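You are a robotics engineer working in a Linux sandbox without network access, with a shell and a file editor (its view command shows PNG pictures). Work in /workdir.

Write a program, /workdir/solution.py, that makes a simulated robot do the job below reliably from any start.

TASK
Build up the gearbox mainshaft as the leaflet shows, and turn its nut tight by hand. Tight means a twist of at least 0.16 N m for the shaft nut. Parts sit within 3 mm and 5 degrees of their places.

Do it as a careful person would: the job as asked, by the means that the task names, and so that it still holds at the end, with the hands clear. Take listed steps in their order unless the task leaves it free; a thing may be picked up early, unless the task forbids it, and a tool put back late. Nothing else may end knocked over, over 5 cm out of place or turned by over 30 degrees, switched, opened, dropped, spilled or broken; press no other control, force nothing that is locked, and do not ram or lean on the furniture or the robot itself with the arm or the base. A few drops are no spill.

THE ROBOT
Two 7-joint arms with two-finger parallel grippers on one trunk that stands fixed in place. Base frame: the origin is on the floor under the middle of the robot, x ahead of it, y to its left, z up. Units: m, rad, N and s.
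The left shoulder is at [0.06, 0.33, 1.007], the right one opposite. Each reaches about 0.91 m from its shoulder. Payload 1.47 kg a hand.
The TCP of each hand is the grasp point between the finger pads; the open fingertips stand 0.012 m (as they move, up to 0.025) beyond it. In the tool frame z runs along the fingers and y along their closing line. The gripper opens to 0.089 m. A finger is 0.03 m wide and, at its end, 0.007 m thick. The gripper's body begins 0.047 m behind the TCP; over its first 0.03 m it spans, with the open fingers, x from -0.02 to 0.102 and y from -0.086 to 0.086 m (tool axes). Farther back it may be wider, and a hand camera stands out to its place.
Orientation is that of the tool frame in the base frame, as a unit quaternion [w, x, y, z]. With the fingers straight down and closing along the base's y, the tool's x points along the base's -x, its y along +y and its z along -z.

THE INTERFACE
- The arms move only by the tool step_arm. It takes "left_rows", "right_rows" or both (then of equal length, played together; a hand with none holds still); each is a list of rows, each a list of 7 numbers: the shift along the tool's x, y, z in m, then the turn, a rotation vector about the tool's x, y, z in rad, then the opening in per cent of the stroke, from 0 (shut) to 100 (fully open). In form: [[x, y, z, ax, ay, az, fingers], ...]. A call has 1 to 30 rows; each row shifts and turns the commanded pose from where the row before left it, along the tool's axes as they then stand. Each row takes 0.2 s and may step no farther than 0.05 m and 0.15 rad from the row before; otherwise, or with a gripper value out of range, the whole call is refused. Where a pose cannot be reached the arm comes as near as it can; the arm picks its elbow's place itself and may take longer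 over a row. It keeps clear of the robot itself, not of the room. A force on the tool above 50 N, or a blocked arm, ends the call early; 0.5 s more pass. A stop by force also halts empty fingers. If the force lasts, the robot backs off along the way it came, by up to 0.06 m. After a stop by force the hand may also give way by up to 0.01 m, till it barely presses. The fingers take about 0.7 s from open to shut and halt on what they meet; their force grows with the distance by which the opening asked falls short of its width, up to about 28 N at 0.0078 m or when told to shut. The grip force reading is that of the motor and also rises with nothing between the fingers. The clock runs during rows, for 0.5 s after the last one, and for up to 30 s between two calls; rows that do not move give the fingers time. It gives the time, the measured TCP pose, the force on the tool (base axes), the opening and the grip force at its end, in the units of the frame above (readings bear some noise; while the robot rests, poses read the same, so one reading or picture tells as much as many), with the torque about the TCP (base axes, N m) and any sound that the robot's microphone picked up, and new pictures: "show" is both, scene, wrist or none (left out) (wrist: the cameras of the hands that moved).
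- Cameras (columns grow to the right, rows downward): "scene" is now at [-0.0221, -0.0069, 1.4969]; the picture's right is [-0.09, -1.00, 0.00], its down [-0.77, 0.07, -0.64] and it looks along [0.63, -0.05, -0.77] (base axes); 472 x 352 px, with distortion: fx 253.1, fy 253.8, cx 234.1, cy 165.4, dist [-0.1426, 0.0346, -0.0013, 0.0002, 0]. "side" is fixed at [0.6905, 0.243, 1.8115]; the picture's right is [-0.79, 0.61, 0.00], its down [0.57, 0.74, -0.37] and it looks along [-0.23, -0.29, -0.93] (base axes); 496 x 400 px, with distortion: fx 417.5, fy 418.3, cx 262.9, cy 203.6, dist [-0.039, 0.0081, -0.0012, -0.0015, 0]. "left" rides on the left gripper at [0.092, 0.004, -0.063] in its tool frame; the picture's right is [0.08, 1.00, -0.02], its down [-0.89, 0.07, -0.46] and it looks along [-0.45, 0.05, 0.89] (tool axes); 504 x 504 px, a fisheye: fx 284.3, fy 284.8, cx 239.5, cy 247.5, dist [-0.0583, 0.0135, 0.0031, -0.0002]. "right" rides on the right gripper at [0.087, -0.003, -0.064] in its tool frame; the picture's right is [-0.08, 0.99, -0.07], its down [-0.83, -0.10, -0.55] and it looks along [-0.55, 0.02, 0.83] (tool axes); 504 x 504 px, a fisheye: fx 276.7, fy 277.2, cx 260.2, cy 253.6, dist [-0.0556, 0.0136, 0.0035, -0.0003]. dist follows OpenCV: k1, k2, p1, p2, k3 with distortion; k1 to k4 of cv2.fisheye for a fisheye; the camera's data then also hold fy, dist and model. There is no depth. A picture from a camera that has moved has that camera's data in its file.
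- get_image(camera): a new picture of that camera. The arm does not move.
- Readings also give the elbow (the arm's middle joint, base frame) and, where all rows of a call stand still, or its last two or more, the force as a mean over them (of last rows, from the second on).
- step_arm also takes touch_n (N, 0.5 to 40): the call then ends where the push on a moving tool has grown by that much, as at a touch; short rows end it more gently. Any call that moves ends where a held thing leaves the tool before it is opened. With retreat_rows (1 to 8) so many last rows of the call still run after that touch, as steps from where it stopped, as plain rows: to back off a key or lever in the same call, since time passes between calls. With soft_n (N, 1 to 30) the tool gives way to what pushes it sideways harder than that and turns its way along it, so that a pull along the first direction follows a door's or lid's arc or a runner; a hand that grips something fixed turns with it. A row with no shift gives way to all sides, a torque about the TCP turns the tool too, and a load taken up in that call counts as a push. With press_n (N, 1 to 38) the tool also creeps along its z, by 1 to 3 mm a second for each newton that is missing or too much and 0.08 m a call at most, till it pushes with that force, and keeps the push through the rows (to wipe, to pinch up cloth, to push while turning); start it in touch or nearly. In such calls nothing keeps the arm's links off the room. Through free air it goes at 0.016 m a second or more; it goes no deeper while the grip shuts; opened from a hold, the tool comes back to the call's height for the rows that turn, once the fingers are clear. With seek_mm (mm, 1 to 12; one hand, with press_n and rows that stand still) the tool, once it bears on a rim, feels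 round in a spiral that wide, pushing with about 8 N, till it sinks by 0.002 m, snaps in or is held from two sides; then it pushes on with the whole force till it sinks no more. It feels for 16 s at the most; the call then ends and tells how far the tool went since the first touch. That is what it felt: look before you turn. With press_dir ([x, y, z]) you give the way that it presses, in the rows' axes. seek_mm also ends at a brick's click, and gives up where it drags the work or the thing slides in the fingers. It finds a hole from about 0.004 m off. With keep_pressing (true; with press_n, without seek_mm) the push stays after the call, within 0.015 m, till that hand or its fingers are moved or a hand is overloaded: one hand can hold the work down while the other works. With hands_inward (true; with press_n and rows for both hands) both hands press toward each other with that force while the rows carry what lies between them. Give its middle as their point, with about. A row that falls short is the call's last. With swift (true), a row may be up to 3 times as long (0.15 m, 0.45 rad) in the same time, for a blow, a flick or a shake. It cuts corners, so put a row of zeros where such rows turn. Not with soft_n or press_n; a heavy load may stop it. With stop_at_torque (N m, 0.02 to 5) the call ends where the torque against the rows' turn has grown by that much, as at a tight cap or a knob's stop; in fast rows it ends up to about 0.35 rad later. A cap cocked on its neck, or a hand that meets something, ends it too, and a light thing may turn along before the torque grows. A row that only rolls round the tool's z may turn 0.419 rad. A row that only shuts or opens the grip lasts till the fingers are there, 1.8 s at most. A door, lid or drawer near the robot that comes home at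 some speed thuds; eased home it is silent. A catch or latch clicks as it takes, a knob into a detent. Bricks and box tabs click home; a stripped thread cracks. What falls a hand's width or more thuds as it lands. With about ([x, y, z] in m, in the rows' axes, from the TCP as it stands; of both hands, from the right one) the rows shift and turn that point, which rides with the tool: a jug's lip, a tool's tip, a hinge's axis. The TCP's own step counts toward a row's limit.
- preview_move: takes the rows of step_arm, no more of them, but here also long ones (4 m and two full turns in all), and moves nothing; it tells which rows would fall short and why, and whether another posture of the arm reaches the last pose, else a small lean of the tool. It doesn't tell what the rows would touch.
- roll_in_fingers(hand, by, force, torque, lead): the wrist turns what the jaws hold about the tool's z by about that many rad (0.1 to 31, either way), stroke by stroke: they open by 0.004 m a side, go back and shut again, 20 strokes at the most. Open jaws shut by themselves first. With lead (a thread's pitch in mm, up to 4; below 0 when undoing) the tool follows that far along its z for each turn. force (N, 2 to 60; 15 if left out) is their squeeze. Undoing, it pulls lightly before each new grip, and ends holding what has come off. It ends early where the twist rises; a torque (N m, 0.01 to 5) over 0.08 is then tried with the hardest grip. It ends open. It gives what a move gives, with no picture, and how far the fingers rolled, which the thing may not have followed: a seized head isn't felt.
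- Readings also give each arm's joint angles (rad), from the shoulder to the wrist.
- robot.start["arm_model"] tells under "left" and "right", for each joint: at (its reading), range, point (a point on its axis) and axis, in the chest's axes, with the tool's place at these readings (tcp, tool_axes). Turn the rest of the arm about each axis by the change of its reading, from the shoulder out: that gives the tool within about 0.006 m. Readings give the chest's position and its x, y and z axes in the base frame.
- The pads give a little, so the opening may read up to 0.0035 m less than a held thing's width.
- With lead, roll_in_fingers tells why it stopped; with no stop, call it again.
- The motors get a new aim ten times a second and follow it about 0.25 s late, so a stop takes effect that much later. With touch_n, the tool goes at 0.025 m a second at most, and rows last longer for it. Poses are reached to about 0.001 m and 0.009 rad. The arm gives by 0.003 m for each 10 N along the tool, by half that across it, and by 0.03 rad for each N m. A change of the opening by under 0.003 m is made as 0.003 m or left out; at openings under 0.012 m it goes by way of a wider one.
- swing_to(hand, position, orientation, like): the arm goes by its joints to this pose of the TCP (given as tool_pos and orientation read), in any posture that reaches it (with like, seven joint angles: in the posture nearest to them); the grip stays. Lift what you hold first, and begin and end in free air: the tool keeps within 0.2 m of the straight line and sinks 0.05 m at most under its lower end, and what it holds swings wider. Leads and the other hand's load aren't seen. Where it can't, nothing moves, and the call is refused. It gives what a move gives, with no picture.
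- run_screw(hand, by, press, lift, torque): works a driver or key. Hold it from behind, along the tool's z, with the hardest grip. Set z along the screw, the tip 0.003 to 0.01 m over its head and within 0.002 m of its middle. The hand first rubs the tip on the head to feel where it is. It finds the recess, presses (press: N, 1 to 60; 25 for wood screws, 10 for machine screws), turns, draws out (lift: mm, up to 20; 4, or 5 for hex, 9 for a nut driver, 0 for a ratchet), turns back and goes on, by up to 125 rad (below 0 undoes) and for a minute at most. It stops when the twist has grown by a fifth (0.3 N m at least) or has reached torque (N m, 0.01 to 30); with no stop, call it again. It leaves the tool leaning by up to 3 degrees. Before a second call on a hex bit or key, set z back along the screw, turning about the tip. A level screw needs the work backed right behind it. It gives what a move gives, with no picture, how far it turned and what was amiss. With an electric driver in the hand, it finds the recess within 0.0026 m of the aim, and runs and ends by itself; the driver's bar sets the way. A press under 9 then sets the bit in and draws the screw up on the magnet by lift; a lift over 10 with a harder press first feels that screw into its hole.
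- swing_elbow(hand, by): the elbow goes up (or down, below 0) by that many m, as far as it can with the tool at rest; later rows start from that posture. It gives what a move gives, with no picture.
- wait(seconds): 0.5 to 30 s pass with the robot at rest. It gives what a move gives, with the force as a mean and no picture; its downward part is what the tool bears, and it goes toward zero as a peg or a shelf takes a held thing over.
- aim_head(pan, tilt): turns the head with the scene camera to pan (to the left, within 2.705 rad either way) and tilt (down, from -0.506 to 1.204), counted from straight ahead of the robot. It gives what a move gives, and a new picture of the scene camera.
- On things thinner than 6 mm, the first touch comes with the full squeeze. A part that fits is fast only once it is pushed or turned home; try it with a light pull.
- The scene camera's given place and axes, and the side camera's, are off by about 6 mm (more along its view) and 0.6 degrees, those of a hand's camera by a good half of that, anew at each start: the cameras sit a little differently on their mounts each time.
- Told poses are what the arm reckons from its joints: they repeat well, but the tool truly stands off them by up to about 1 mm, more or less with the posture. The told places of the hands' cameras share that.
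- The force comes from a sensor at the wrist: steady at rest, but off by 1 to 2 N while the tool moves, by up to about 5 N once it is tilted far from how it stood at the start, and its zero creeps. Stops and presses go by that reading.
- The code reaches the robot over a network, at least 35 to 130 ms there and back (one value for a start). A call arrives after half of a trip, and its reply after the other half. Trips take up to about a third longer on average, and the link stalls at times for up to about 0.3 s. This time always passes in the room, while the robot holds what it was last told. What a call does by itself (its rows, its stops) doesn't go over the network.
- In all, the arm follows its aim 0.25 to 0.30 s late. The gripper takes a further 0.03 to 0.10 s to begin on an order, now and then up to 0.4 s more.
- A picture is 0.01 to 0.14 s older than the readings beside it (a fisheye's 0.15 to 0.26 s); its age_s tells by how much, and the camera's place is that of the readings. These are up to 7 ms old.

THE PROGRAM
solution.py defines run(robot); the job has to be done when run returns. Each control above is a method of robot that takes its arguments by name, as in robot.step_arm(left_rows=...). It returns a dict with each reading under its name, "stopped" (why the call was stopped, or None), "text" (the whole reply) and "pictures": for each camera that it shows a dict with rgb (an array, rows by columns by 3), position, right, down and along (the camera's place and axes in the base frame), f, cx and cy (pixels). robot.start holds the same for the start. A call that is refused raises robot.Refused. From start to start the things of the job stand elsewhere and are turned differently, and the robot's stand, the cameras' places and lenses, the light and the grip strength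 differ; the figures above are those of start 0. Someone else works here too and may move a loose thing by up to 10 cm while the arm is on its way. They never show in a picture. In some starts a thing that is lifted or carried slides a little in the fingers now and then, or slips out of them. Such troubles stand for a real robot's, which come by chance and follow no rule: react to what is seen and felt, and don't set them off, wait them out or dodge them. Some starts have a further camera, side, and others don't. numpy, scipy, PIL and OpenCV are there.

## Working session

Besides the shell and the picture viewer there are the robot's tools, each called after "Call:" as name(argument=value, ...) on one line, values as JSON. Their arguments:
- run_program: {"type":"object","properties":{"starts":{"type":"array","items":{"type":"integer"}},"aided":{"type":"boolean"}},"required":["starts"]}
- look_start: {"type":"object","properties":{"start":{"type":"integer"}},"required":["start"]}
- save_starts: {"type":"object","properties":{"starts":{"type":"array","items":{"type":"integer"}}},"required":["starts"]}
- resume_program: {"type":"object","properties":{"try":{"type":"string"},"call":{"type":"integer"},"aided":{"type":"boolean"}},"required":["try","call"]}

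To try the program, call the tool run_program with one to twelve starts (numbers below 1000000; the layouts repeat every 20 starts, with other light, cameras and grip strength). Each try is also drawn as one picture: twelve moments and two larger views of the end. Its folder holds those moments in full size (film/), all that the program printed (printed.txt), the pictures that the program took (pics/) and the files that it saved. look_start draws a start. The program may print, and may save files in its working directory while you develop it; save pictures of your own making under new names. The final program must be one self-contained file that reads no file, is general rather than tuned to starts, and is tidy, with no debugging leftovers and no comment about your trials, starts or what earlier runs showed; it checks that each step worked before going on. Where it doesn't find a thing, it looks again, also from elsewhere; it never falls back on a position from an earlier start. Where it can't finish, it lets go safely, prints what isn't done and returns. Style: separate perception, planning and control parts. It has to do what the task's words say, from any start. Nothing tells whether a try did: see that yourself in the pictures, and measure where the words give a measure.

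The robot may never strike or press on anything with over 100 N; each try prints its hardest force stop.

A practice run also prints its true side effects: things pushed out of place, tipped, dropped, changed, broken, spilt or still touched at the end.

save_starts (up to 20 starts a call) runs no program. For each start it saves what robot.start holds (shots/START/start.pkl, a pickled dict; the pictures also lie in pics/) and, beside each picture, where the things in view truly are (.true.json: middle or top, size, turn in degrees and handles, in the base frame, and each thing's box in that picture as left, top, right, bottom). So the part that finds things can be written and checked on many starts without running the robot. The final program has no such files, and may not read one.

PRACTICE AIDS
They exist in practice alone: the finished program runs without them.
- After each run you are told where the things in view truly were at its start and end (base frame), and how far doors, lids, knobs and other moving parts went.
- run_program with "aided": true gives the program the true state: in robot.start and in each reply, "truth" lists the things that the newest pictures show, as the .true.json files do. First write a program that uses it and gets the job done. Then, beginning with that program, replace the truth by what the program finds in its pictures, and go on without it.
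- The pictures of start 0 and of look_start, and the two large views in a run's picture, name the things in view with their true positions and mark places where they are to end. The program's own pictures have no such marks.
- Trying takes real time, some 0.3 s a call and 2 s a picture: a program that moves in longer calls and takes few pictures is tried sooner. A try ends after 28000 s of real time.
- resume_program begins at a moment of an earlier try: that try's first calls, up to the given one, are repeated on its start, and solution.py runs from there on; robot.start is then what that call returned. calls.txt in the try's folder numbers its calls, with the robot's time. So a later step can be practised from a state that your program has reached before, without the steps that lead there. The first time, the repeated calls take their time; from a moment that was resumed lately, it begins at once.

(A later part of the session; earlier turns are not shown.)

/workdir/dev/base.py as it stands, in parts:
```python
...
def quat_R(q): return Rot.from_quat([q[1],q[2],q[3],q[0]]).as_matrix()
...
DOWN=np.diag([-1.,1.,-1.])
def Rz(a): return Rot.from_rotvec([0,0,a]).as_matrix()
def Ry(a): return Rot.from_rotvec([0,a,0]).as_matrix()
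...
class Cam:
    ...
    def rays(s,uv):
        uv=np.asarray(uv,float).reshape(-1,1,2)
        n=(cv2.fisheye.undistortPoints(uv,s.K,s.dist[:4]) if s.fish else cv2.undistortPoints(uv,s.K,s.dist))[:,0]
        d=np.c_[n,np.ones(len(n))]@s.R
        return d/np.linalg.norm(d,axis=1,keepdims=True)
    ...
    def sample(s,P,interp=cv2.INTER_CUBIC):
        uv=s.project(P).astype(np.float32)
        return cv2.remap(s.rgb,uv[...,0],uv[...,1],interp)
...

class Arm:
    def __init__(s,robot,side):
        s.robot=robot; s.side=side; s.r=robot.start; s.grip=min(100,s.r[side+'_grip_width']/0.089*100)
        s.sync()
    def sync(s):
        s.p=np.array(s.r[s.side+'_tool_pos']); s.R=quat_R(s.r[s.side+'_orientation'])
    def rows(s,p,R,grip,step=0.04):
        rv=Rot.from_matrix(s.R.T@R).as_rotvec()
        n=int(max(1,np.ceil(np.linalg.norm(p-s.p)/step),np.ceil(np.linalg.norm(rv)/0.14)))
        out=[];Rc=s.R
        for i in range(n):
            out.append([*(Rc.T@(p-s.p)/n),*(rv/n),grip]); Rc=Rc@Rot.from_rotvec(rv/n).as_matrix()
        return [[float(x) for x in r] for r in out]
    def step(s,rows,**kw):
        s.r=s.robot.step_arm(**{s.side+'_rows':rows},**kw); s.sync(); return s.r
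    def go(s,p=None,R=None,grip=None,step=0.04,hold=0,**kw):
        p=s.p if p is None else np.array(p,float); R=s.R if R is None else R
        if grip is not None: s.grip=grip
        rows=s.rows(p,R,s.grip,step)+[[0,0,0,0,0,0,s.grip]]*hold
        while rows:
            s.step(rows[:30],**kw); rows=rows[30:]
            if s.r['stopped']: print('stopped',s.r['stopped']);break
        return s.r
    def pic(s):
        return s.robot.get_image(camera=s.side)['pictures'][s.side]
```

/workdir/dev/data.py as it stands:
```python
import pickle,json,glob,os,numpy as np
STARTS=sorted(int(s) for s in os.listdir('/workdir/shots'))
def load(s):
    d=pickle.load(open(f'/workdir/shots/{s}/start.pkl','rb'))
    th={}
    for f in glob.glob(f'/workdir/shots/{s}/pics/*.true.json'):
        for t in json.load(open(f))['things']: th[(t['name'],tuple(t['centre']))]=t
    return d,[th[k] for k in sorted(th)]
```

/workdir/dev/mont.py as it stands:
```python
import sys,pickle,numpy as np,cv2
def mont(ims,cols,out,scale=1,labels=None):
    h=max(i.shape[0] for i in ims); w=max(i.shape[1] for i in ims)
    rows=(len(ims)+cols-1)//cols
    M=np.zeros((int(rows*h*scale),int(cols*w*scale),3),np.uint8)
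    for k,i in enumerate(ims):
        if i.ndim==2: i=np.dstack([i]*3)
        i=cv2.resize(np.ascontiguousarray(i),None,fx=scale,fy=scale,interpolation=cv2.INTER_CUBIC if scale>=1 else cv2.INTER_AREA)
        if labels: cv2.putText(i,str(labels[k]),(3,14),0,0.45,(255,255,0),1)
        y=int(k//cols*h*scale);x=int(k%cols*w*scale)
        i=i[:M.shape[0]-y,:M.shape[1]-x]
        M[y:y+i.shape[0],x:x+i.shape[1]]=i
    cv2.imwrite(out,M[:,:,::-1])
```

View /workdir/dev/a.png

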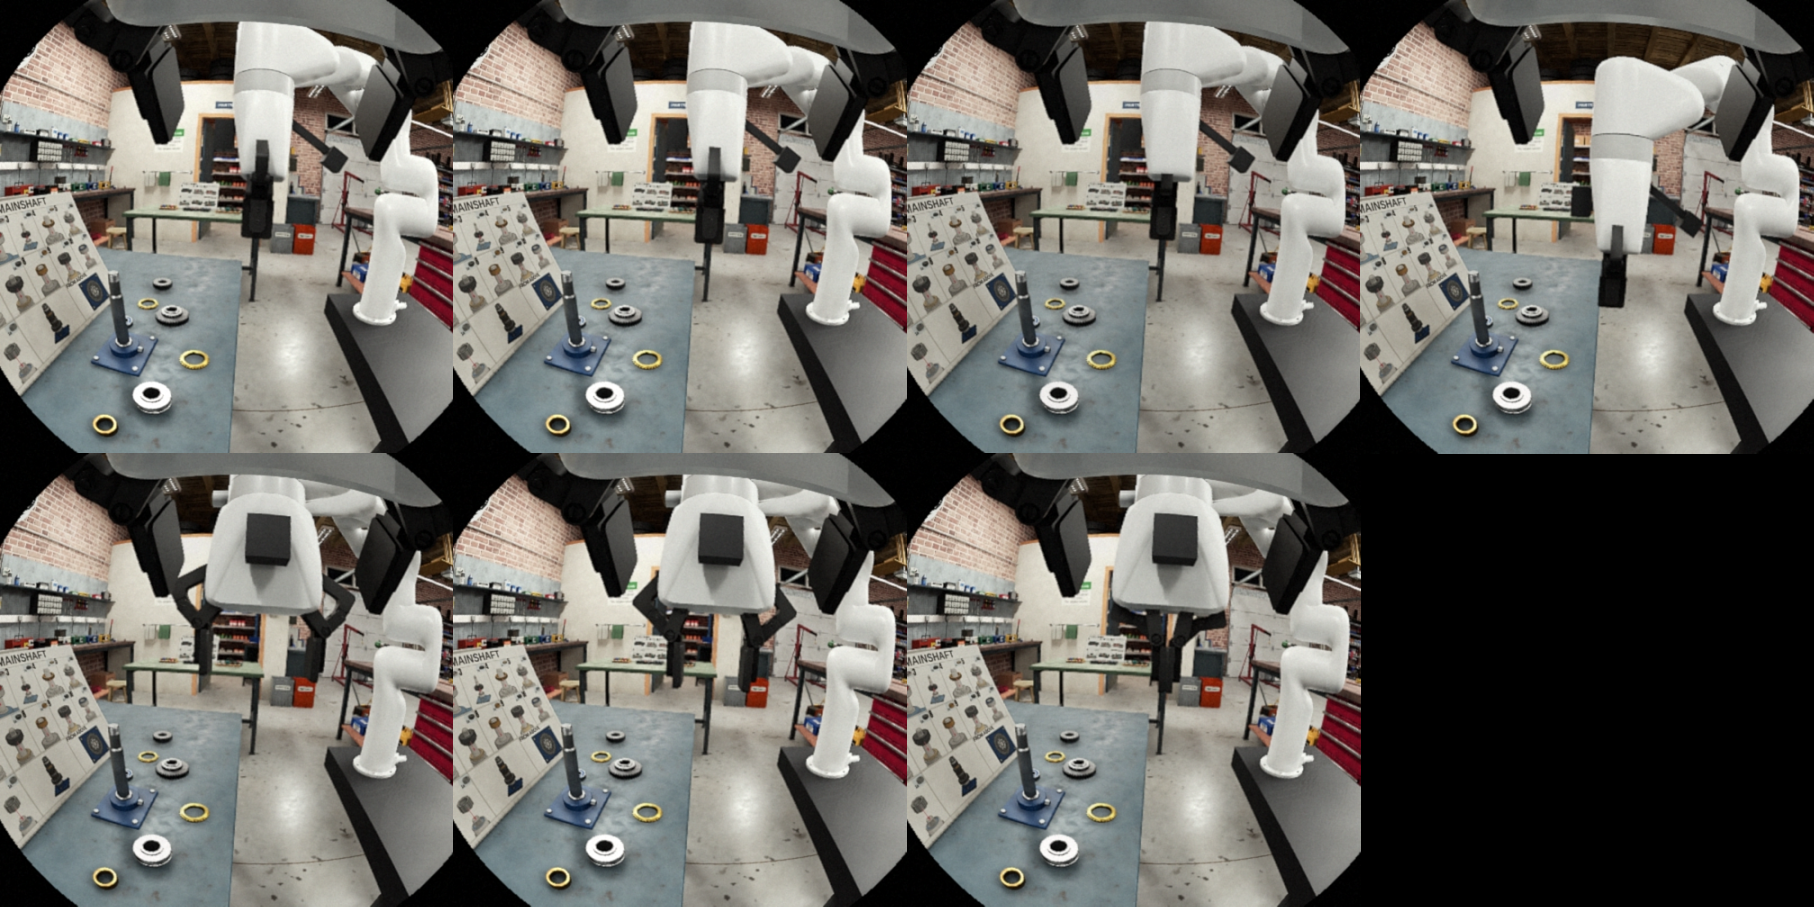

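```bash
cd /workdir/dev; cat > t4.py <<'E'
from base import *
from mont import *
L=pickle.load(open('../runs/004_start0/log.pkl','rb'))
ims=[]
for i,ax in ((2,0),(4,1),(5,1)):
    c=Cam(L[i][1]); p,R=L[i][2],L[i][3]
    U,Z=np.meshgrid(np.arange(-0.10,0.13,0.0004),np.arange(-0.29,0.04,0.0004))
    im=c.sample(p+U[...,None]*R[:,ax]+Z[...,None]*R[:,2])
    im=(255*(im/255.)**0.7).astype(np.uint8)
    for k in range(25,825,50): cv2.line(im,(0,k),(600,k),(255,0,0) if k==725 else (0,160,255)); cv2.putText(im,str(int(-290+k*0.4)),(0,k),0,0.4,(255,255,0))
    for k in range(0,575,50): cv2.line(im,(k,0),(k,900),(255,0,0) if k==250 else (0,160,255))
    ims.append(im)
mont(ims,3,'a.png')
E
python3 t4.py
```

```text
(no output)
```

View /workdir/dev/a.png

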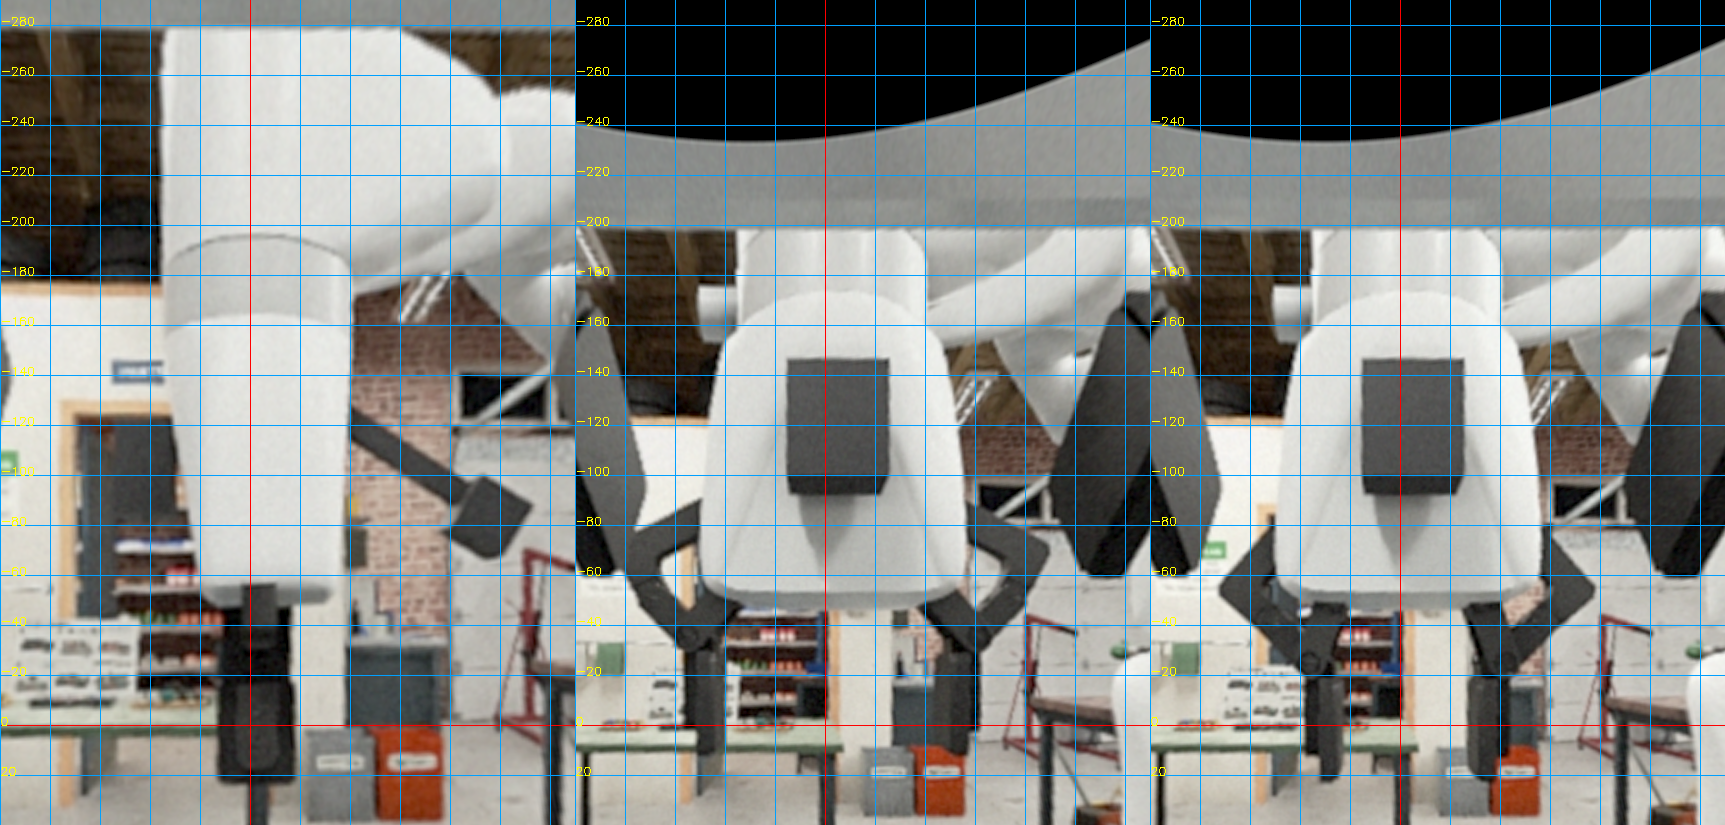

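```bash
cd /workdir; cat > dev/e3.py <<'E'

def reach(w):
    a=0.035465-(0.0889-w)/2
    return 0.012+np.sqrt(0.055**2-a*a)-0.042039
def run(robot):
    np.set_printoptions(precision=2,suppress=True)
    log=[]
    A={'right':Arm(robot,'right'),'left':Arm(robot,'left')}
    truth=robot.start['truth']
    S=np.array([0.618,-0.116]); Z=0.7412
    def shot(a,tag):
        r=robot.get_image(camera=a.side); log.append((tag,r['pictures'][a.side],a.p.copy(),a.R.copy(),a.side,r[a.side+'_grip_width'],r['truth'])); return r
    def err(a,p,R): return (a.p-p)*1e3, Rot.from_matrix(a.R@R.T).as_rotvec()*1e3
    def exact(a,p,R,n=2):
        for i in range(n):
            a.go(p,R,step=0.01); print('   err',*err(a,p,R))
    A['left'].go([0.35,0.35,1.15])
    for side,sg in(('right',-1),('left',1)):
        a=A[side]
        p=np.array([*S,0.95]); a.go(p,DOWN,100); print(*err(a,p,DOWN))
        for i in range(2): a.step([[0,0,0,0,0,0,100]]); print('zero',*err(a,p,DOWN))
        for i in range(4): a.step([[0.0003,0.0003,0,0,0,0,100]]); print('small',*err(a,p,DOWN))
        for i in range(4): a.step([[-0.0003,-0.0003,0,0,0,0,100]]); print('back',*err(a,p,DOWN))
        exact(a,p,DOWN,3)
        for yaw in(0,1.4,2.8,4.2):
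            a.go([*S,0.935],Rz(sg*yaw)@DOWN);shot(a,'shaft'); print(a.r[side+'_joint angles'])
        a.go(p,Rz(sg*2.)@DOWN)
        for yaw in(1.0,0,-0.4):
            R=Rz(sg*yaw)@Ry(-0.66)@DOWN
            a.go([*S,0.94],R);shot(a,'shaft');print(a.r[side+'_joint angles'])
        for t in truth:
            c=np.array(t['centre']); d=t['size'][0]
            if (c[1]>-0.1)!=(side=='left'): continue
            yaw={'synchro hub':-0.3,'bronze spacer':-1.0,'small bearing':1.3}.get(t['name'],0)
            tilt=0.66 if t['name'] not in('small bearing','shaft nut','small gear','bronze spacer') else 0
            if t['name']=='small bearing': yaw=-0.0
            if t['name']=='synchro ring' and c[0]>0.6: tilt=0
            Y=Rz(yaw); R=Y@Ry(-tilt)@DOWN
            p=np.array([c[0],c[1],Z+0.0008])
            p=p-(Y[:,0]*(0.001 if 'ring' in t['name'].split() else 0.003)+R@[0.015,0,reach(d-0.002)] if tilt else R@[0,0,reach(d-0.002)])
            print(t['name'],c)
            g=min(100,(d+0.02)/0.089*100)
            a.go([p[0],p[1],0.96],R,g)
            a.go(p+[0,0,0.09],R);shot(a,t['name']+' hi')
            a.go(p+[0,0,0.035],R);shot(a,t['name']+' mid')
            exact(a,p,R);shot(a,t['name']+' open')
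            a.step([[0,0,0,0,0,0,0]]*2); a.grip=0
            print('   grip',a.r[side+'_grip_width'],a.r[side+'_gripper_force'],a.r[side+'_contact_force'],*err(a,p,R));shot(a,t['name']+' shut')
            a.go(p+[0,0,0.15],R,step=0.02);r=shot(a,t['name']+' up')
            print('   up',a.r[side+'_grip_width'],a.r[side+'_contact_force'],[((np.array(x['centre'])-c-(a.p-p))*1e3,x['tilt']) for x in r['truth'] if x['centre'][2]>0.8 and x['name']==t['name']])
            a.go(p+[0,0,0.005],R,step=0.02);a.go(p,R);a.go(grip=g,hold=1)
            a.go([p[0],p[1],0.96],R)
        a.go([0.35,sg*0.35,1.1],Rz(sg*0.5)@DOWN)
    pickle.dump(log,open('log.pkl','wb'))
E
cat dev/base.py dev/e3.py > solution.py
```

```text
(no output)
```

Call:
run_program(starts=[0], aided=true)

```text
start 0: the program crashed; ended at 16 s after 17 calls; force stops 0; side effects: none; picture: runs/005_start0/film.png
truly, at the start (base frame, m): large bearing middle [0.573, 0.292, 0.748], turned 165.0 degrees; large gear middle [0.566, -0.267, 0.754], turned 69.0 degrees; synchro hub middle [0.524, -0.015, 0.753], turned 173.0 degrees; medium gear middle [0.642, -0.419, 0.752], turned 76.0 degrees; bronze spacer middle [0.57, 0.058, 0.747], turned 49.0 degrees; small gear middle [0.453, 0.114, 0.748], turned 10.0 degrees; small bearing middle [0.66, -0.205, 0.747], turned 107.0 degrees; synchro ring middle [0.486, -0.131, 0.745], turned 129.0 degrees; synchro ring middle [0.643, -0.309, 0.745], turned -148.0 degrees; shaft nut middle [0.726, 0.189, 0.748], turned -156.0 degrees
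truly, at the end (base frame, m): large bearing middle [0.573, 0.292, 0.748], turned 165.0 degrees; large gear middle [0.566, -0.267, 0.754], turned 69.0 degrees; synchro hub middle [0.524, -0.015, 0.753], turned 173.0 degrees; medium gear middle [0.642, -0.419, 0.752], turned 76.0 degrees; bronze spacer middle [0.57, 0.058, 0.747], turned 49.0 degrees; small gear middle [0.453, 0.114, 0.748], turned 10.0 degrees; small bearing middle [0.66, -0.205, 0.747], turned 107.0 degrees; synchro ring middle [0.486, -0.131, 0.745], turned 129.0 degrees; synchro ring middle [0.643, -0.309, 0.745], turned -148.0 degrees; shaft nut middle [0.726, 0.189, 0.748], turned -156.0 degrees; mainshaft leaflet middle [0.831, -0.123, 0.877], turned -88.0 degrees
[ 1.1 -0.9  0.5] [-4.  2.  0.]
zero [ 0.7 -0.5 -0.2] [-2.  2.  0.]
zero [ 0.7 -0.5 -0.2] [-2.  2.  0.]
small [ 0.7 -0.5 -0.2] [-2.  2.  0.]
small [-0.4  0.7 -0.1] [-2.  0.  0.]
small [-0.4  0.4 -0.1] [-2.  2.  0.]
small [-0.4  0.4 -0.1] [-2.  2.  0.]
back [-0.4  0.4 -0.1] [-2.  2.  0.]
back [-0.4  0.5 -0.1] [-2.  2.  0.]
back [ 0.9  0.3 -0.2] [-2.  2.  0.]
back [ 0.7 -0.6 -0.1] [-2.  2.  0.]
   err [-0.3  0.6  0.2] [-2.  0.  0.]
   err [ 0.6 -0.9  0.2] [0. 2. 0.]
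   err [-0.3  1.4 -0.1] [ 4. -6.  2.]
Traceback (most recent call last):
  File "solution.py", line 99, in run
    a.go([*S,0.935],Rz(sg*yaw)@DOWN);shot(a,'shaft'); print(a.r[side+'_joint angles'])
                                     ~~~~^^^^^^^^^^^
  File "solution.py", line 85, in shot
    r=robot.get_image(camera=a.side); log.append((tag,r['pictures'][a.side],a.p.copy(),a.R.copy(),a.side,r[a.side+'_grip_width'],r['truth'])); return r
                                                                                                         ~^^^^^^^^^^^^^^^^^^^^^^
KeyError: 'right_grip_width'
```

```bash
cd /workdir; python3 - <<'E'
s=open('dev/base.py').read()
s=s[:s.index('class Arm')]+'''class Arm:
    def __init__(s,robot,side):
        s.robot=robot; s.side=side; s.r=robot.start; s.grip=min(100,s.r[side+'_grip_width']/0.089*100)
        s.sync()
    def read(s):
        s.p=np.array(s.r[s.side+'_tool_pos']); s.R=quat_R(s.r[s.side+'_orientation'])
        s.F=np.array(s.r[s.side+'_contact_force']); s.T=np.array(s.r[s.side+'_wrist_torque']); s.w=s.r[s.side+'_grip_width']
    def sync(s):
        s.read(); s.cp=s.p.copy(); s.cR=s.R.copy()
    def rows(s,p,R,grip,step=0.04):
        rv=Rot.from_matrix(s.cR.T@R).as_rotvec()
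        n=int(max(1,np.ceil(np.linalg.norm(p-s.cp)/step),np.ceil(np.linalg.norm(rv)/0.14)))
        out=[];Rc=s.cR
        for i in range(n):
            out.append([*(Rc.T@(p-s.cp)/n),*(rv/n),grip]); Rc=Rc@Rot.from_rotvec(rv/n).as_matrix()
        return [[float(x) for x in r] for r in out]
    def step(s,rows,**kw):
        s.r=s.robot.step_arm(**{s.side+'_rows':rows},**kw); s.read()
        for r in rows:
            s.cp=s.cp+s.cR@r[:3]; s.cR=s.cR@Rot.from_rotvec(r[3:6]).as_matrix()
        if s.r['stopped'] or 'soft_n' in kw or 'press_n' in kw or np.linalg.norm(s.cp-s.p)>0.005: s.sync()
        return s.r
    def go(s,p=None,R=None,grip=None,step=0.04,hold=0,**kw):
        p=s.cp if p is None else np.array(p,float); R=s.cR if R is None else R
        if grip is not None: s.grip=grip
        rows=s.rows(p,R,s.grip,step)+[[0,0,0,0,0,0,s.grip]]*hold
        while rows:
            s.step(rows[:30],**kw); rows=rows[30:]
            if s.r['stopped']: print('stopped',s.r['stopped'][:100]);break
        return s.r
    def pic(s):
        return s.robot.get_image(camera=s.side)['pictures'][s.side]
'''
open('dev/base.py','w').write(s)
s=open('dev/e3.py').read()
s=s.replace("r[a.side+'_grip_width'],r['truth']","a.w,r['truth']").replace("exact(a,p,R);shot","exact(a,p,R,1);shot").replace("log.append((tag","print(tag,*err(a,a.cp,a.cR)); log.append((tag")
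open('dev/e3.py','w').write(s)
E
cat dev/base.py dev/e3.py > solution.py
```

```text
(no output)
```

Call:
run_program(starts=[0], aided=true)

```text
start 0: the program ran to its end; ended at 242 s after 211 calls; force stops 1, the hardest at 69 N; side effects: none; picture: runs/006_start0/film.png
truly, at the start (base frame, m): large bearing middle [0.573, 0.292, 0.748], turned 165.0 degrees; large gear middle [0.566, -0.267, 0.754], turned 69.0 degrees; synchro hub middle [0.524, -0.015, 0.753], turned 173.0 degrees; medium gear middle [0.642, -0.419, 0.752], turned 76.0 degrees; bronze spacer middle [0.57, 0.058, 0.747], turned 49.0 degrees; small gear middle [0.453, 0.114, 0.748], turned 10.0 degrees; small bearing middle [0.66, -0.205, 0.747], turned 107.0 degrees; synchro ring middle [0.486, -0.131, 0.745], turned 129.0 degrees; synchro ring middle [0.643, -0.309, 0.745], turned -148.0 degrees; shaft nut middle [0.726, 0.189, 0.748], turned -156.0 degrees
truly, at the end (base frame, m): large bearing middle [0.573, 0.291, 0.748], turned 165.0 degrees; large gear middle [0.562, -0.266, 0.754], turned 71.0 degrees; synchro hub middle [0.524, -0.016, 0.753], turned 173.0 degrees; medium gear middle [0.642, -0.419, 0.752], turned 76.0 degrees; bronze spacer middle [0.568, 0.057, 0.747], turned 48.0 degrees; small gear middle [0.453, 0.113, 0.748], turned 11.0 degrees; small bearing middle [0.662, -0.203, 0.747], turned 101.0 degrees; synchro ring middle [0.487, -0.129, 0.745], turned 129.0 degrees; synchro ring middle [0.643, -0.308, 0.745], turned -147.0 degrees; shaft nut middle [0.726, 0.189, 0.748], turned -156.0 degrees
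627, -1.955]
shaft [-0.9 -1.  -1.6] [-1.04 -2.64 -2.23]
[0.7, 0.51, -0.019, 1.691, -0.515, 0.34, -2.421]
large bearing [0.57 0.29 0.75]
large bearing hi [-1.73  0.6  -1.77] [1.24 4.49 2.54]
large bearing mid [-2.43  0.1  -1.07] [-0.65  1.95  1.89]
   err [-2.03 -0.1  -1.37] [-1.3   1.95  3.79]
large bearing open [-2.03 -0.1  -1.37] [-1.3   1.95  3.79]
   grip 0.0491 28.0 [-0.1, -0.7, 2.7] [-1.73 -0.1  -0.07] [-0.65 -1.84  1.89]
large bearing shut [-1.73 -0.1  -0.07] [-0.65 -1.84  1.89]
large bearing up [-1.43  0.3  -1.77] [0.6  0.05 4.43]
   up 0.0491 [0.8, -1.0, -1.0] [(array([ 1.43, -0.3 , -0.23]), 0)]
synchro hub [ 0.52 -0.01  0.75]
synchro hub hi [-0.21  0.54 -0.32] [-0.84 -0.63  4.93]
synchro hub mid [-0.51 -0.96 -0.52] [-0.56  1.24  4.84]
   err [-1.11 -0.76 -0.22] [-0.56  1.24  4.84]
synchro hub open [-1.11 -0.76 -0.22] [-0.56  1.24  4.84]
   grip 0.055 27.9 [0.9, -0.5, 0.0] [-1.21 -0.66 -0.32] [-0.56  1.24  4.84]
synchro hub shut [-1.21 -0.66 -0.32] [-0.56  1.24  4.84]
synchro hub up [-0.71  0.34 -1.02] [-0.56  1.24  4.84]
   up 0.055 [0.5, -0.1, -2.2] [(array([ 1.71, -1.34,  1.02]), 0)]
bronze spacer [0.57 0.06 0.75]
bronze spacer hi [-1.6  -0.6  -0.01] [0.96 1.75 1.15]
bronze spacer mid [-1.8  -0.4  -0.91] [0.96 1.75 1.15]
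   err [-1.5  -0.5  -0.11] [0.96 1.75 1.15]
bronze spacer open [-1.5  -0.5  -0.11] [0.96 1.75 1.15]
   grip 0.0331 27.6 [0.4, -0.1, -0.5] [-1.3  -0.3   0.09] [0.96 1.75 1.15]
bronze spacer shut [-1.3  -0.3   0.09] [0.96 1.75 1.15]
bronze spacer up [-1.5  -0.1   0.29] [-1.75  0.96  1.15]
   up 0.0331 [0.5, 0.3, -0.6] [(array([-0.5 , -0.9 , -0.29]), 0)]
small gear [0.45 0.11 0.75]
small gear hi [-1.8  -0.8   0.37] [6. 0. 0.]
small gear mid [-2.   -0.4  -0.13] [-2.  4. -0.]
   err [-1.7  -0.5  -0.33] [-2.  4.  0.]
small gear open [-1.7  -0.5  -0.33] [-2.  4. -0.]
   grip 0.0437 28.2 [0.8, 0.0, -0.3] [-1.6  -0.5  -0.33] [-2.  2.  0.]
small gear shut [-1.6  -0.5  -0.33] [-2.  2. -0.]
small gear up [-1.2  -0.3   0.77] [-4.  4. -0.]
   up 0.0437 [0.9, 0.3, -1.7] [(array([ 2.2 , -0.7 ,  0.23]), 0)]
shaft nut [0.73 0.19 0.75]
shaft nut hi [-1.5   0.7   0.99] [-4.  2. -0.]
shaft nut mid [-1.7   0.3  -0.41] [-4.  2. -0.]
   err [-1.6   1.1   0.79] [-4.  2.  0.]
shaft nut open [-1.6   1.1   0.79] [-4.  2. -0.]
   grip 0.0335 27.9 [1.0, 0.0, -0.1] [-1.6   1.1   0.79] [-4.  2.  0.]
shaft nut shut [-1.6   1.1   0.79] [-4.  2. -0.]
shaft nut up [-1.7   0.7   0.79] [-4.  4. -0.]
   up 0.0335 [0.5, 0.1, -0.6] [(array([ 1.7 , -0.7 , -1.79]), 0)]
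```

```bash
cd /workdir/dev; sed -n 15,85p ../runs/006_start0/printed.txt | grep -v -e ' err' -e ' shut' -e ' hi'| cut -c1-200; python3 -c "
from mont import *
L=pickle.load(open('../runs/006_start0/log.pkl','rb'))
g=lambda l:(255*(l[1]['rgb'][::-1,::-1]/255.)**0.7).astype(np.uint8)[60:300,100:420]
M=[l for l in L if l[0].endswith(('up','mid'))]
mont([g(l) for l in M],4,'a.png',1.5,[l[0] for l in M])
"
```

```text
shaft [ 0.5 -0.6  1. ] [0. 0. 0.]
[0.942, 0.581, -0.77, 1.503, 0.417, 1.229, -3.026]
shaft [ 0.5  0.1 -0.2] [ 1.53 -1.29 -3.81]
[1.096, 0.703, -1.028, 1.487, 0.613, 1.297, -1.73]
shaft [ 0.4 -0.4 -0.1] [-3.6  -2.65 -2.09]
[1.185, 0.838, -1.23, 1.473, 0.789, 1.386, -0.422]
shaft [0.4 0.3 0.3] [-0.29 -4.46 -2.2 ]
[1.229, 0.981, -1.405, 1.457, 0.965, 1.494, 0.906]
shaft [ 0.3 -0.7  0.3] [-2.6 -0.1  2.2]
[1.471, 0.846, -1.21, 1.66, 0.14, 1.012, -1.758]
shaft [ 0.6 -0.2 -1.1] [-1.89  0.05 -0.65]
[1.412, 0.319, -1.042, 2.197, -0.079, 0.178, -2.588]
shaft [ 0.4  0.6 -0.5] [-0.18 -2.89 -0.26]
[0.019, 0.169, 0.333, 2.239, -0.147, 0.082, -3.07]
large gear [ 0.57 -0.27  0.75]
large gear mid [0.73 0.2  0.01] [1.89 0.05 0.65]
large gear open [ 0.73  0.4  -0.09] [ 1.89 -1.84  0.65]
   grip 0.0753 27.4 [0.0, 0.1, 0.0] [ 0.63 -0.1   0.01] [ 2.54 -1.84 -1.24]
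stopped stopped in row 7 (right hand): the held thing left the tool; the commanded pose is now the measured 
large gear up [0. 0. 0.] [0. 0. 0.]
   up 0.0 [0.3, 0.1, -0.2] []
stopped stopped in row 1 (right hand): the force on the tool passed its limit at 69 N (the readings are from
medium gear [ 0.64 -0.42  0.75]
medium gear mid [-0.3  -1.7  -2.45] [-0.65  1.95  1.89]
medium gear open [-0.6  -0.6  -2.35] [-0.65  4.49  1.89]
   grip 0.0542 28.1 [-1.3, 0.2, 3.6] [-0.3  -1.1  -0.45] [-0.65  0.05  1.89]
medium gear up [ 0.5  -0.7  -1.95] [3.14 4.49 3.19]
   up 0.0542 [0.1, 0.1, -2.0] [(array([0.5 , 0.7 , 0.95]), 0)]
small bearing [ 0.66 -0.2   0.75]
small bearing mid [-0.1  -0.3  -2.54] [2. 2. 6.]
small bearing open [-0.1   3.3   2.56] [10. -0.  8.]
   grip 0.0398 26.3 [0.1, 1.3, 9.3] [1.2  2.7  4.76] [ 6. -6.  4.]
small bearing up [0. 0. 0.] [0. 0. 0.]
   up 0.0398 [0.0, 0.2, -1.2] [(array([ 0.3 ,  1.3 , -4.16]), 1)]
synchro ring [ 0.49 -0.13  0.74]
synchro ring mid [ 0.27  1.5  -0.27] [ 3.19 -4.38 -3.14]
synchro ring open [ 0.27  1.3  -0.57] [ 3.19 -4.38 -3.14]
   grip 0.0495 27.8 [0.1, 0.1, 0.0] [-0.03  1.2  -0.27] [ 3.19 -4.38 -3.14]
synchro ring up [-0.63  0.4  -0.47] [ 3.19 -1.84 -3.14]
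   up 0.0495 [0.1, 0.2, -0.7] [(array([-0.37,  0.6 ,  0.47]), 0)]
synchro ring [ 0.64 -0.31  0.74]
synchro ring mid [0.1  0.5  0.13] [ 2. -2. -8.]
synchro ring open [0.1  0.7  0.33] [ 2. -2. -6.]
   grip 0.0491 27.9 [0.0, 0.2, 0.3] [0.1  0.3  0.23] [ 2. -2. -8.]
synchro ring up [-0.1   0.1   1.33] [ 2. -2. -8.]
   up 0.0491 [0.0, 0.3, -0.4] [(array([-0.9 ,  0.9 , -0.33]), 0)]
[-11.3  18.7   6.9] [0. 2. 2.]
zero [-11.3  18.6   7.4] [0. 0. 2.]
zero [-11.3  18.6   7.4] [0. 0. 2.]
small [-11.4  18.9   7.3] [0. 0. 2.]
small [-11.3  18.7   7.4] [0. 0. 2.]
small [-12.4  18.7   7.5] [0. 0. 0.]
small [-12.2  19.6   7.5] [0. 0. 2.]
back [-12.2  19.7   7.6] [0. 0. 2.]
back [-12.2  19.7   7.6] [0. 0. 2.]
back [-11.1  19.    7.3] [ 0. -2.  2.]
```

View /workdir/dev/a.png

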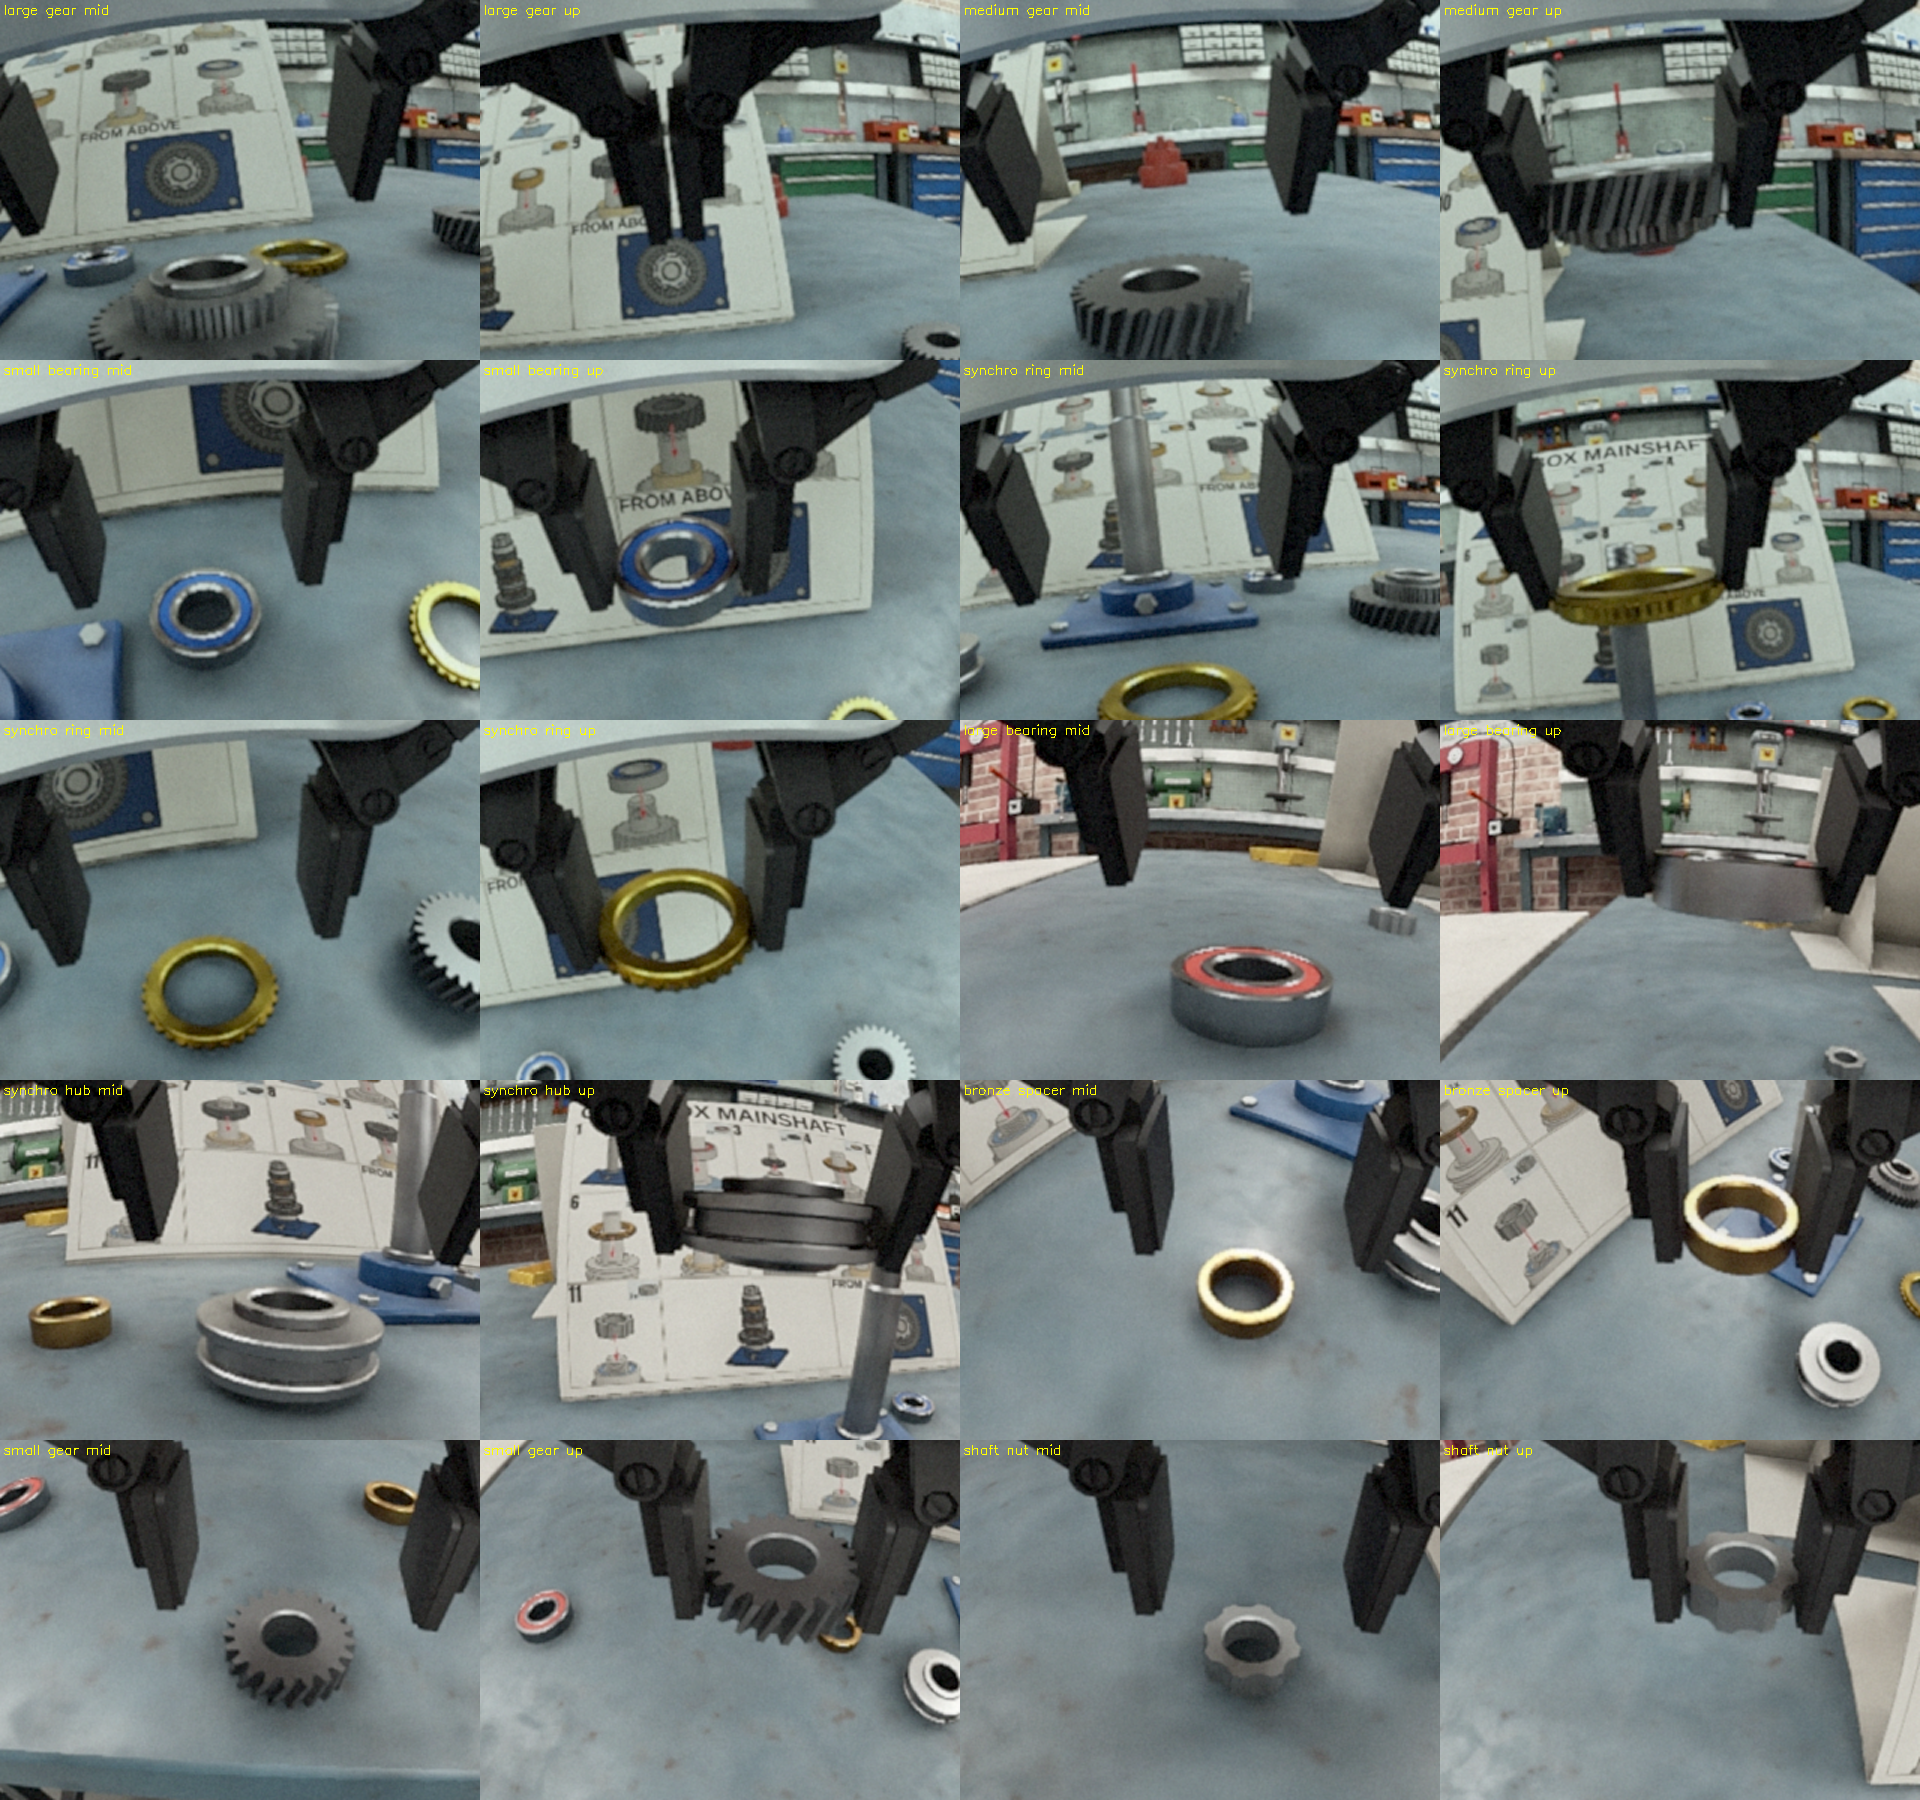

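```bash
cd /workdir/dev; cat > ba.py <<'E'
from base import *
from scipy.optimize import least_squares
import itertools,time
def feats(cam):
    g=cv2.cvtColor(cam.rgb,cv2.COLOR_RGB2GRAY)
    k,d=cv2.SIFT_create(1500,contrastThreshold=0.015,enable_precise_upscale=True).detectAndCompute(g,None)
    uv=np.array([p.pt for p in k]); ok=np.hypot(uv[:,0]-cam.cx,uv[:,1]-cam.cy)<0.95*cam.fx
    return cam.rays(uv[ok]),d[ok],np.array([p.size for p in k])[ok]
def calib(views,verbose=True):
    F=[feats(c) for c,R in views]; M=[]
    for i,j in itertools.combinations(range(len(views)),2):
        (ci,Ri),(cj,Rj)=views[i],views[j]
        if np.linalg.norm(ci.pos-cj.pos)<0.02: continue
        m=[(a.queryIdx,a.trainIdx) for a,b in cv2.BFMatcher().knnMatch(F[i][1],F[j][1],k=2) if a.distance<0.75*b.distance]
        for a,b in m:
            u,v=F[i][0][a]@Ri,F[j][0][b]@Rj
            if u@v>np.cos(0.01) or F[i][2][a]>12: continue
            M.append((i,j,*u,*v))
    M=np.array(M); I,J=M[:,0].astype(int),M[:,1].astype(int);U,V=M[:,2:5],M[:,5:]
    P=np.array([c.pos for c,R in views]);RR=np.array([R for c,R in views])
    def res(x):
        Q=Rot.from_rotvec(x[3:]).as_matrix(); C=P+RR@x[:3]
        u=np.einsum('nij,nj->ni',RR[I],U@Q.T);v=np.einsum('nij,nj->ni',RR[J],V@Q.T);b=C[J]-C[I]
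        n1=np.cross(b,u);n2=np.cross(b,v)
        return 280*(n1*v).sum(1)/np.sqrt((n1**2).sum(1)+(n2**2).sum(1))
    x=np.zeros(6);sig=np.array([.003]*3+[.006]*3)
    ok=abs(res(x))<15
    for fs in(2,0.7,0.3):
        r=least_squares(lambda x:np.r_[res(x)[ok],0.3*x/sig],x,loss='cauchy',f_scale=fs,x_scale=sig);x=r.x
    e=res(x);inl=abs(e)<1
    if verbose: print(len(M),inl.sum(),round(e[inl].std(),2),x*1e3,np.sqrt(np.diag(np.linalg.inv(r.jac.T@r.jac)))*0.3e3)
    return x
if __name__=='__main__':
    np.set_printoptions(precision=2,suppress=True)
    L=pickle.load(open('../runs/006_start0/log.pkl','rb'))
    for side in('right','left'):
        V=[(Cam(l[1]),l[3]) for l in L if l[4]==side and l[0]=='shaft']
        t=time.time();calib(V);print(time.time()-t);calib(V[:4]);calib(V[:2]+V[4:])
        W=[(Cam(l[1]),l[3]) for l in L if l[4]==side and l[0].endswith(('hi','mid','up'))]
        calib(W);x=calib(V+W);np.save(f'cal0_{side}.npy',x)
E
python3 ba.py; python3 - <<'E'
import sys; sys.path.insert(0,'/workdir/dev')
from data import *
D={}
for s in range(20):
    for t in load(s)[1]:
        if 'leaf' not in t['name']: D.setdefault(t['name'],{})[s]=(t['size'][0],t['size'][2])
A=np.array([[D[n][s] for s in range(20)] for n in D])
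sc=A.sum((0,2));sc/=sc.mean();print(sc.round(3))
for n,a in zip(D,A): print(n,(a.mean(0)*1e3).round(2))
E
```

```text
1790 898 0.42 [-8.13 -0.48  3.59  5.32 -0.52 -2.25] [2.18 0.17 1.58 0.52 0.45 0.65]
0.7669839859008789
470 181 0.41 [ 0.52 -1.19 -0.01  4.17  3.79  0.11] [3.11 0.58 2.99 0.71 0.66 5.93]
1121 709 0.36 [-17.59   0.12  11.16   3.57  -2.83  -5.2 ] [1.77 0.17 1.29 0.69 0.49 0.82]
9471 4802 0.39 [  5.65 -39.16  -7.63   3.18  -2.47  -2.02] [0.24 5.17 0.2  0.37 0.56 0.38]
18202 8081 0.41 [ 5.88 -1.71 -7.27  3.94 -1.44 -2.66] [0.08 0.07 0.09 0.19 0.22 0.19]
2800 1347 0.48 [  3.47   2.74  -1.26  -0.75 -13.85  15.46] [0.69 0.19 0.4  0.49 0.62 0.73]
0.7220420837402344
537 354 0.31 [ 2.79  1.95  0.15 -0.47  0.87  1.55] [1.52 0.69 3.   0.91 1.1  6.47]
1421 655 0.55 [ 7.78  2.51 -5.82 -9.37 -5.12 -1.82] [0.81 0.23 0.58 0.58 0.92 1.19]
6478 2419 0.4 [ 2.19  3.08 -4.81  0.36  1.29 -2.65] [0.15 0.16 0.21 0.29 0.37 0.37]
15769 5346 0.46 [ 1.93  2.93 -5.31  0.94  2.36 -0.11] [0.08 0.11 0.1  0.23 0.24 0.2 ]
[0.99  0.995 0.999 1.018 1.011 0.973 1.016 0.963 0.975 0.975 1.029 0.999
 1.016 1.026 0.973 1.029 0.987 0.983 1.016 1.028]
bronze spacer [33.9  11.65]
large bearing [50.4  14.45]
large gear [75.95 25.35]
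medium gear [55.55 21.45]
shaft nut [34.15 12.6 ]
small bearing [40.7  11.65]
small gear [44.95 13.55]
synchro hub [56.25 23.85]
synchro ring [50.4   7.95]
```

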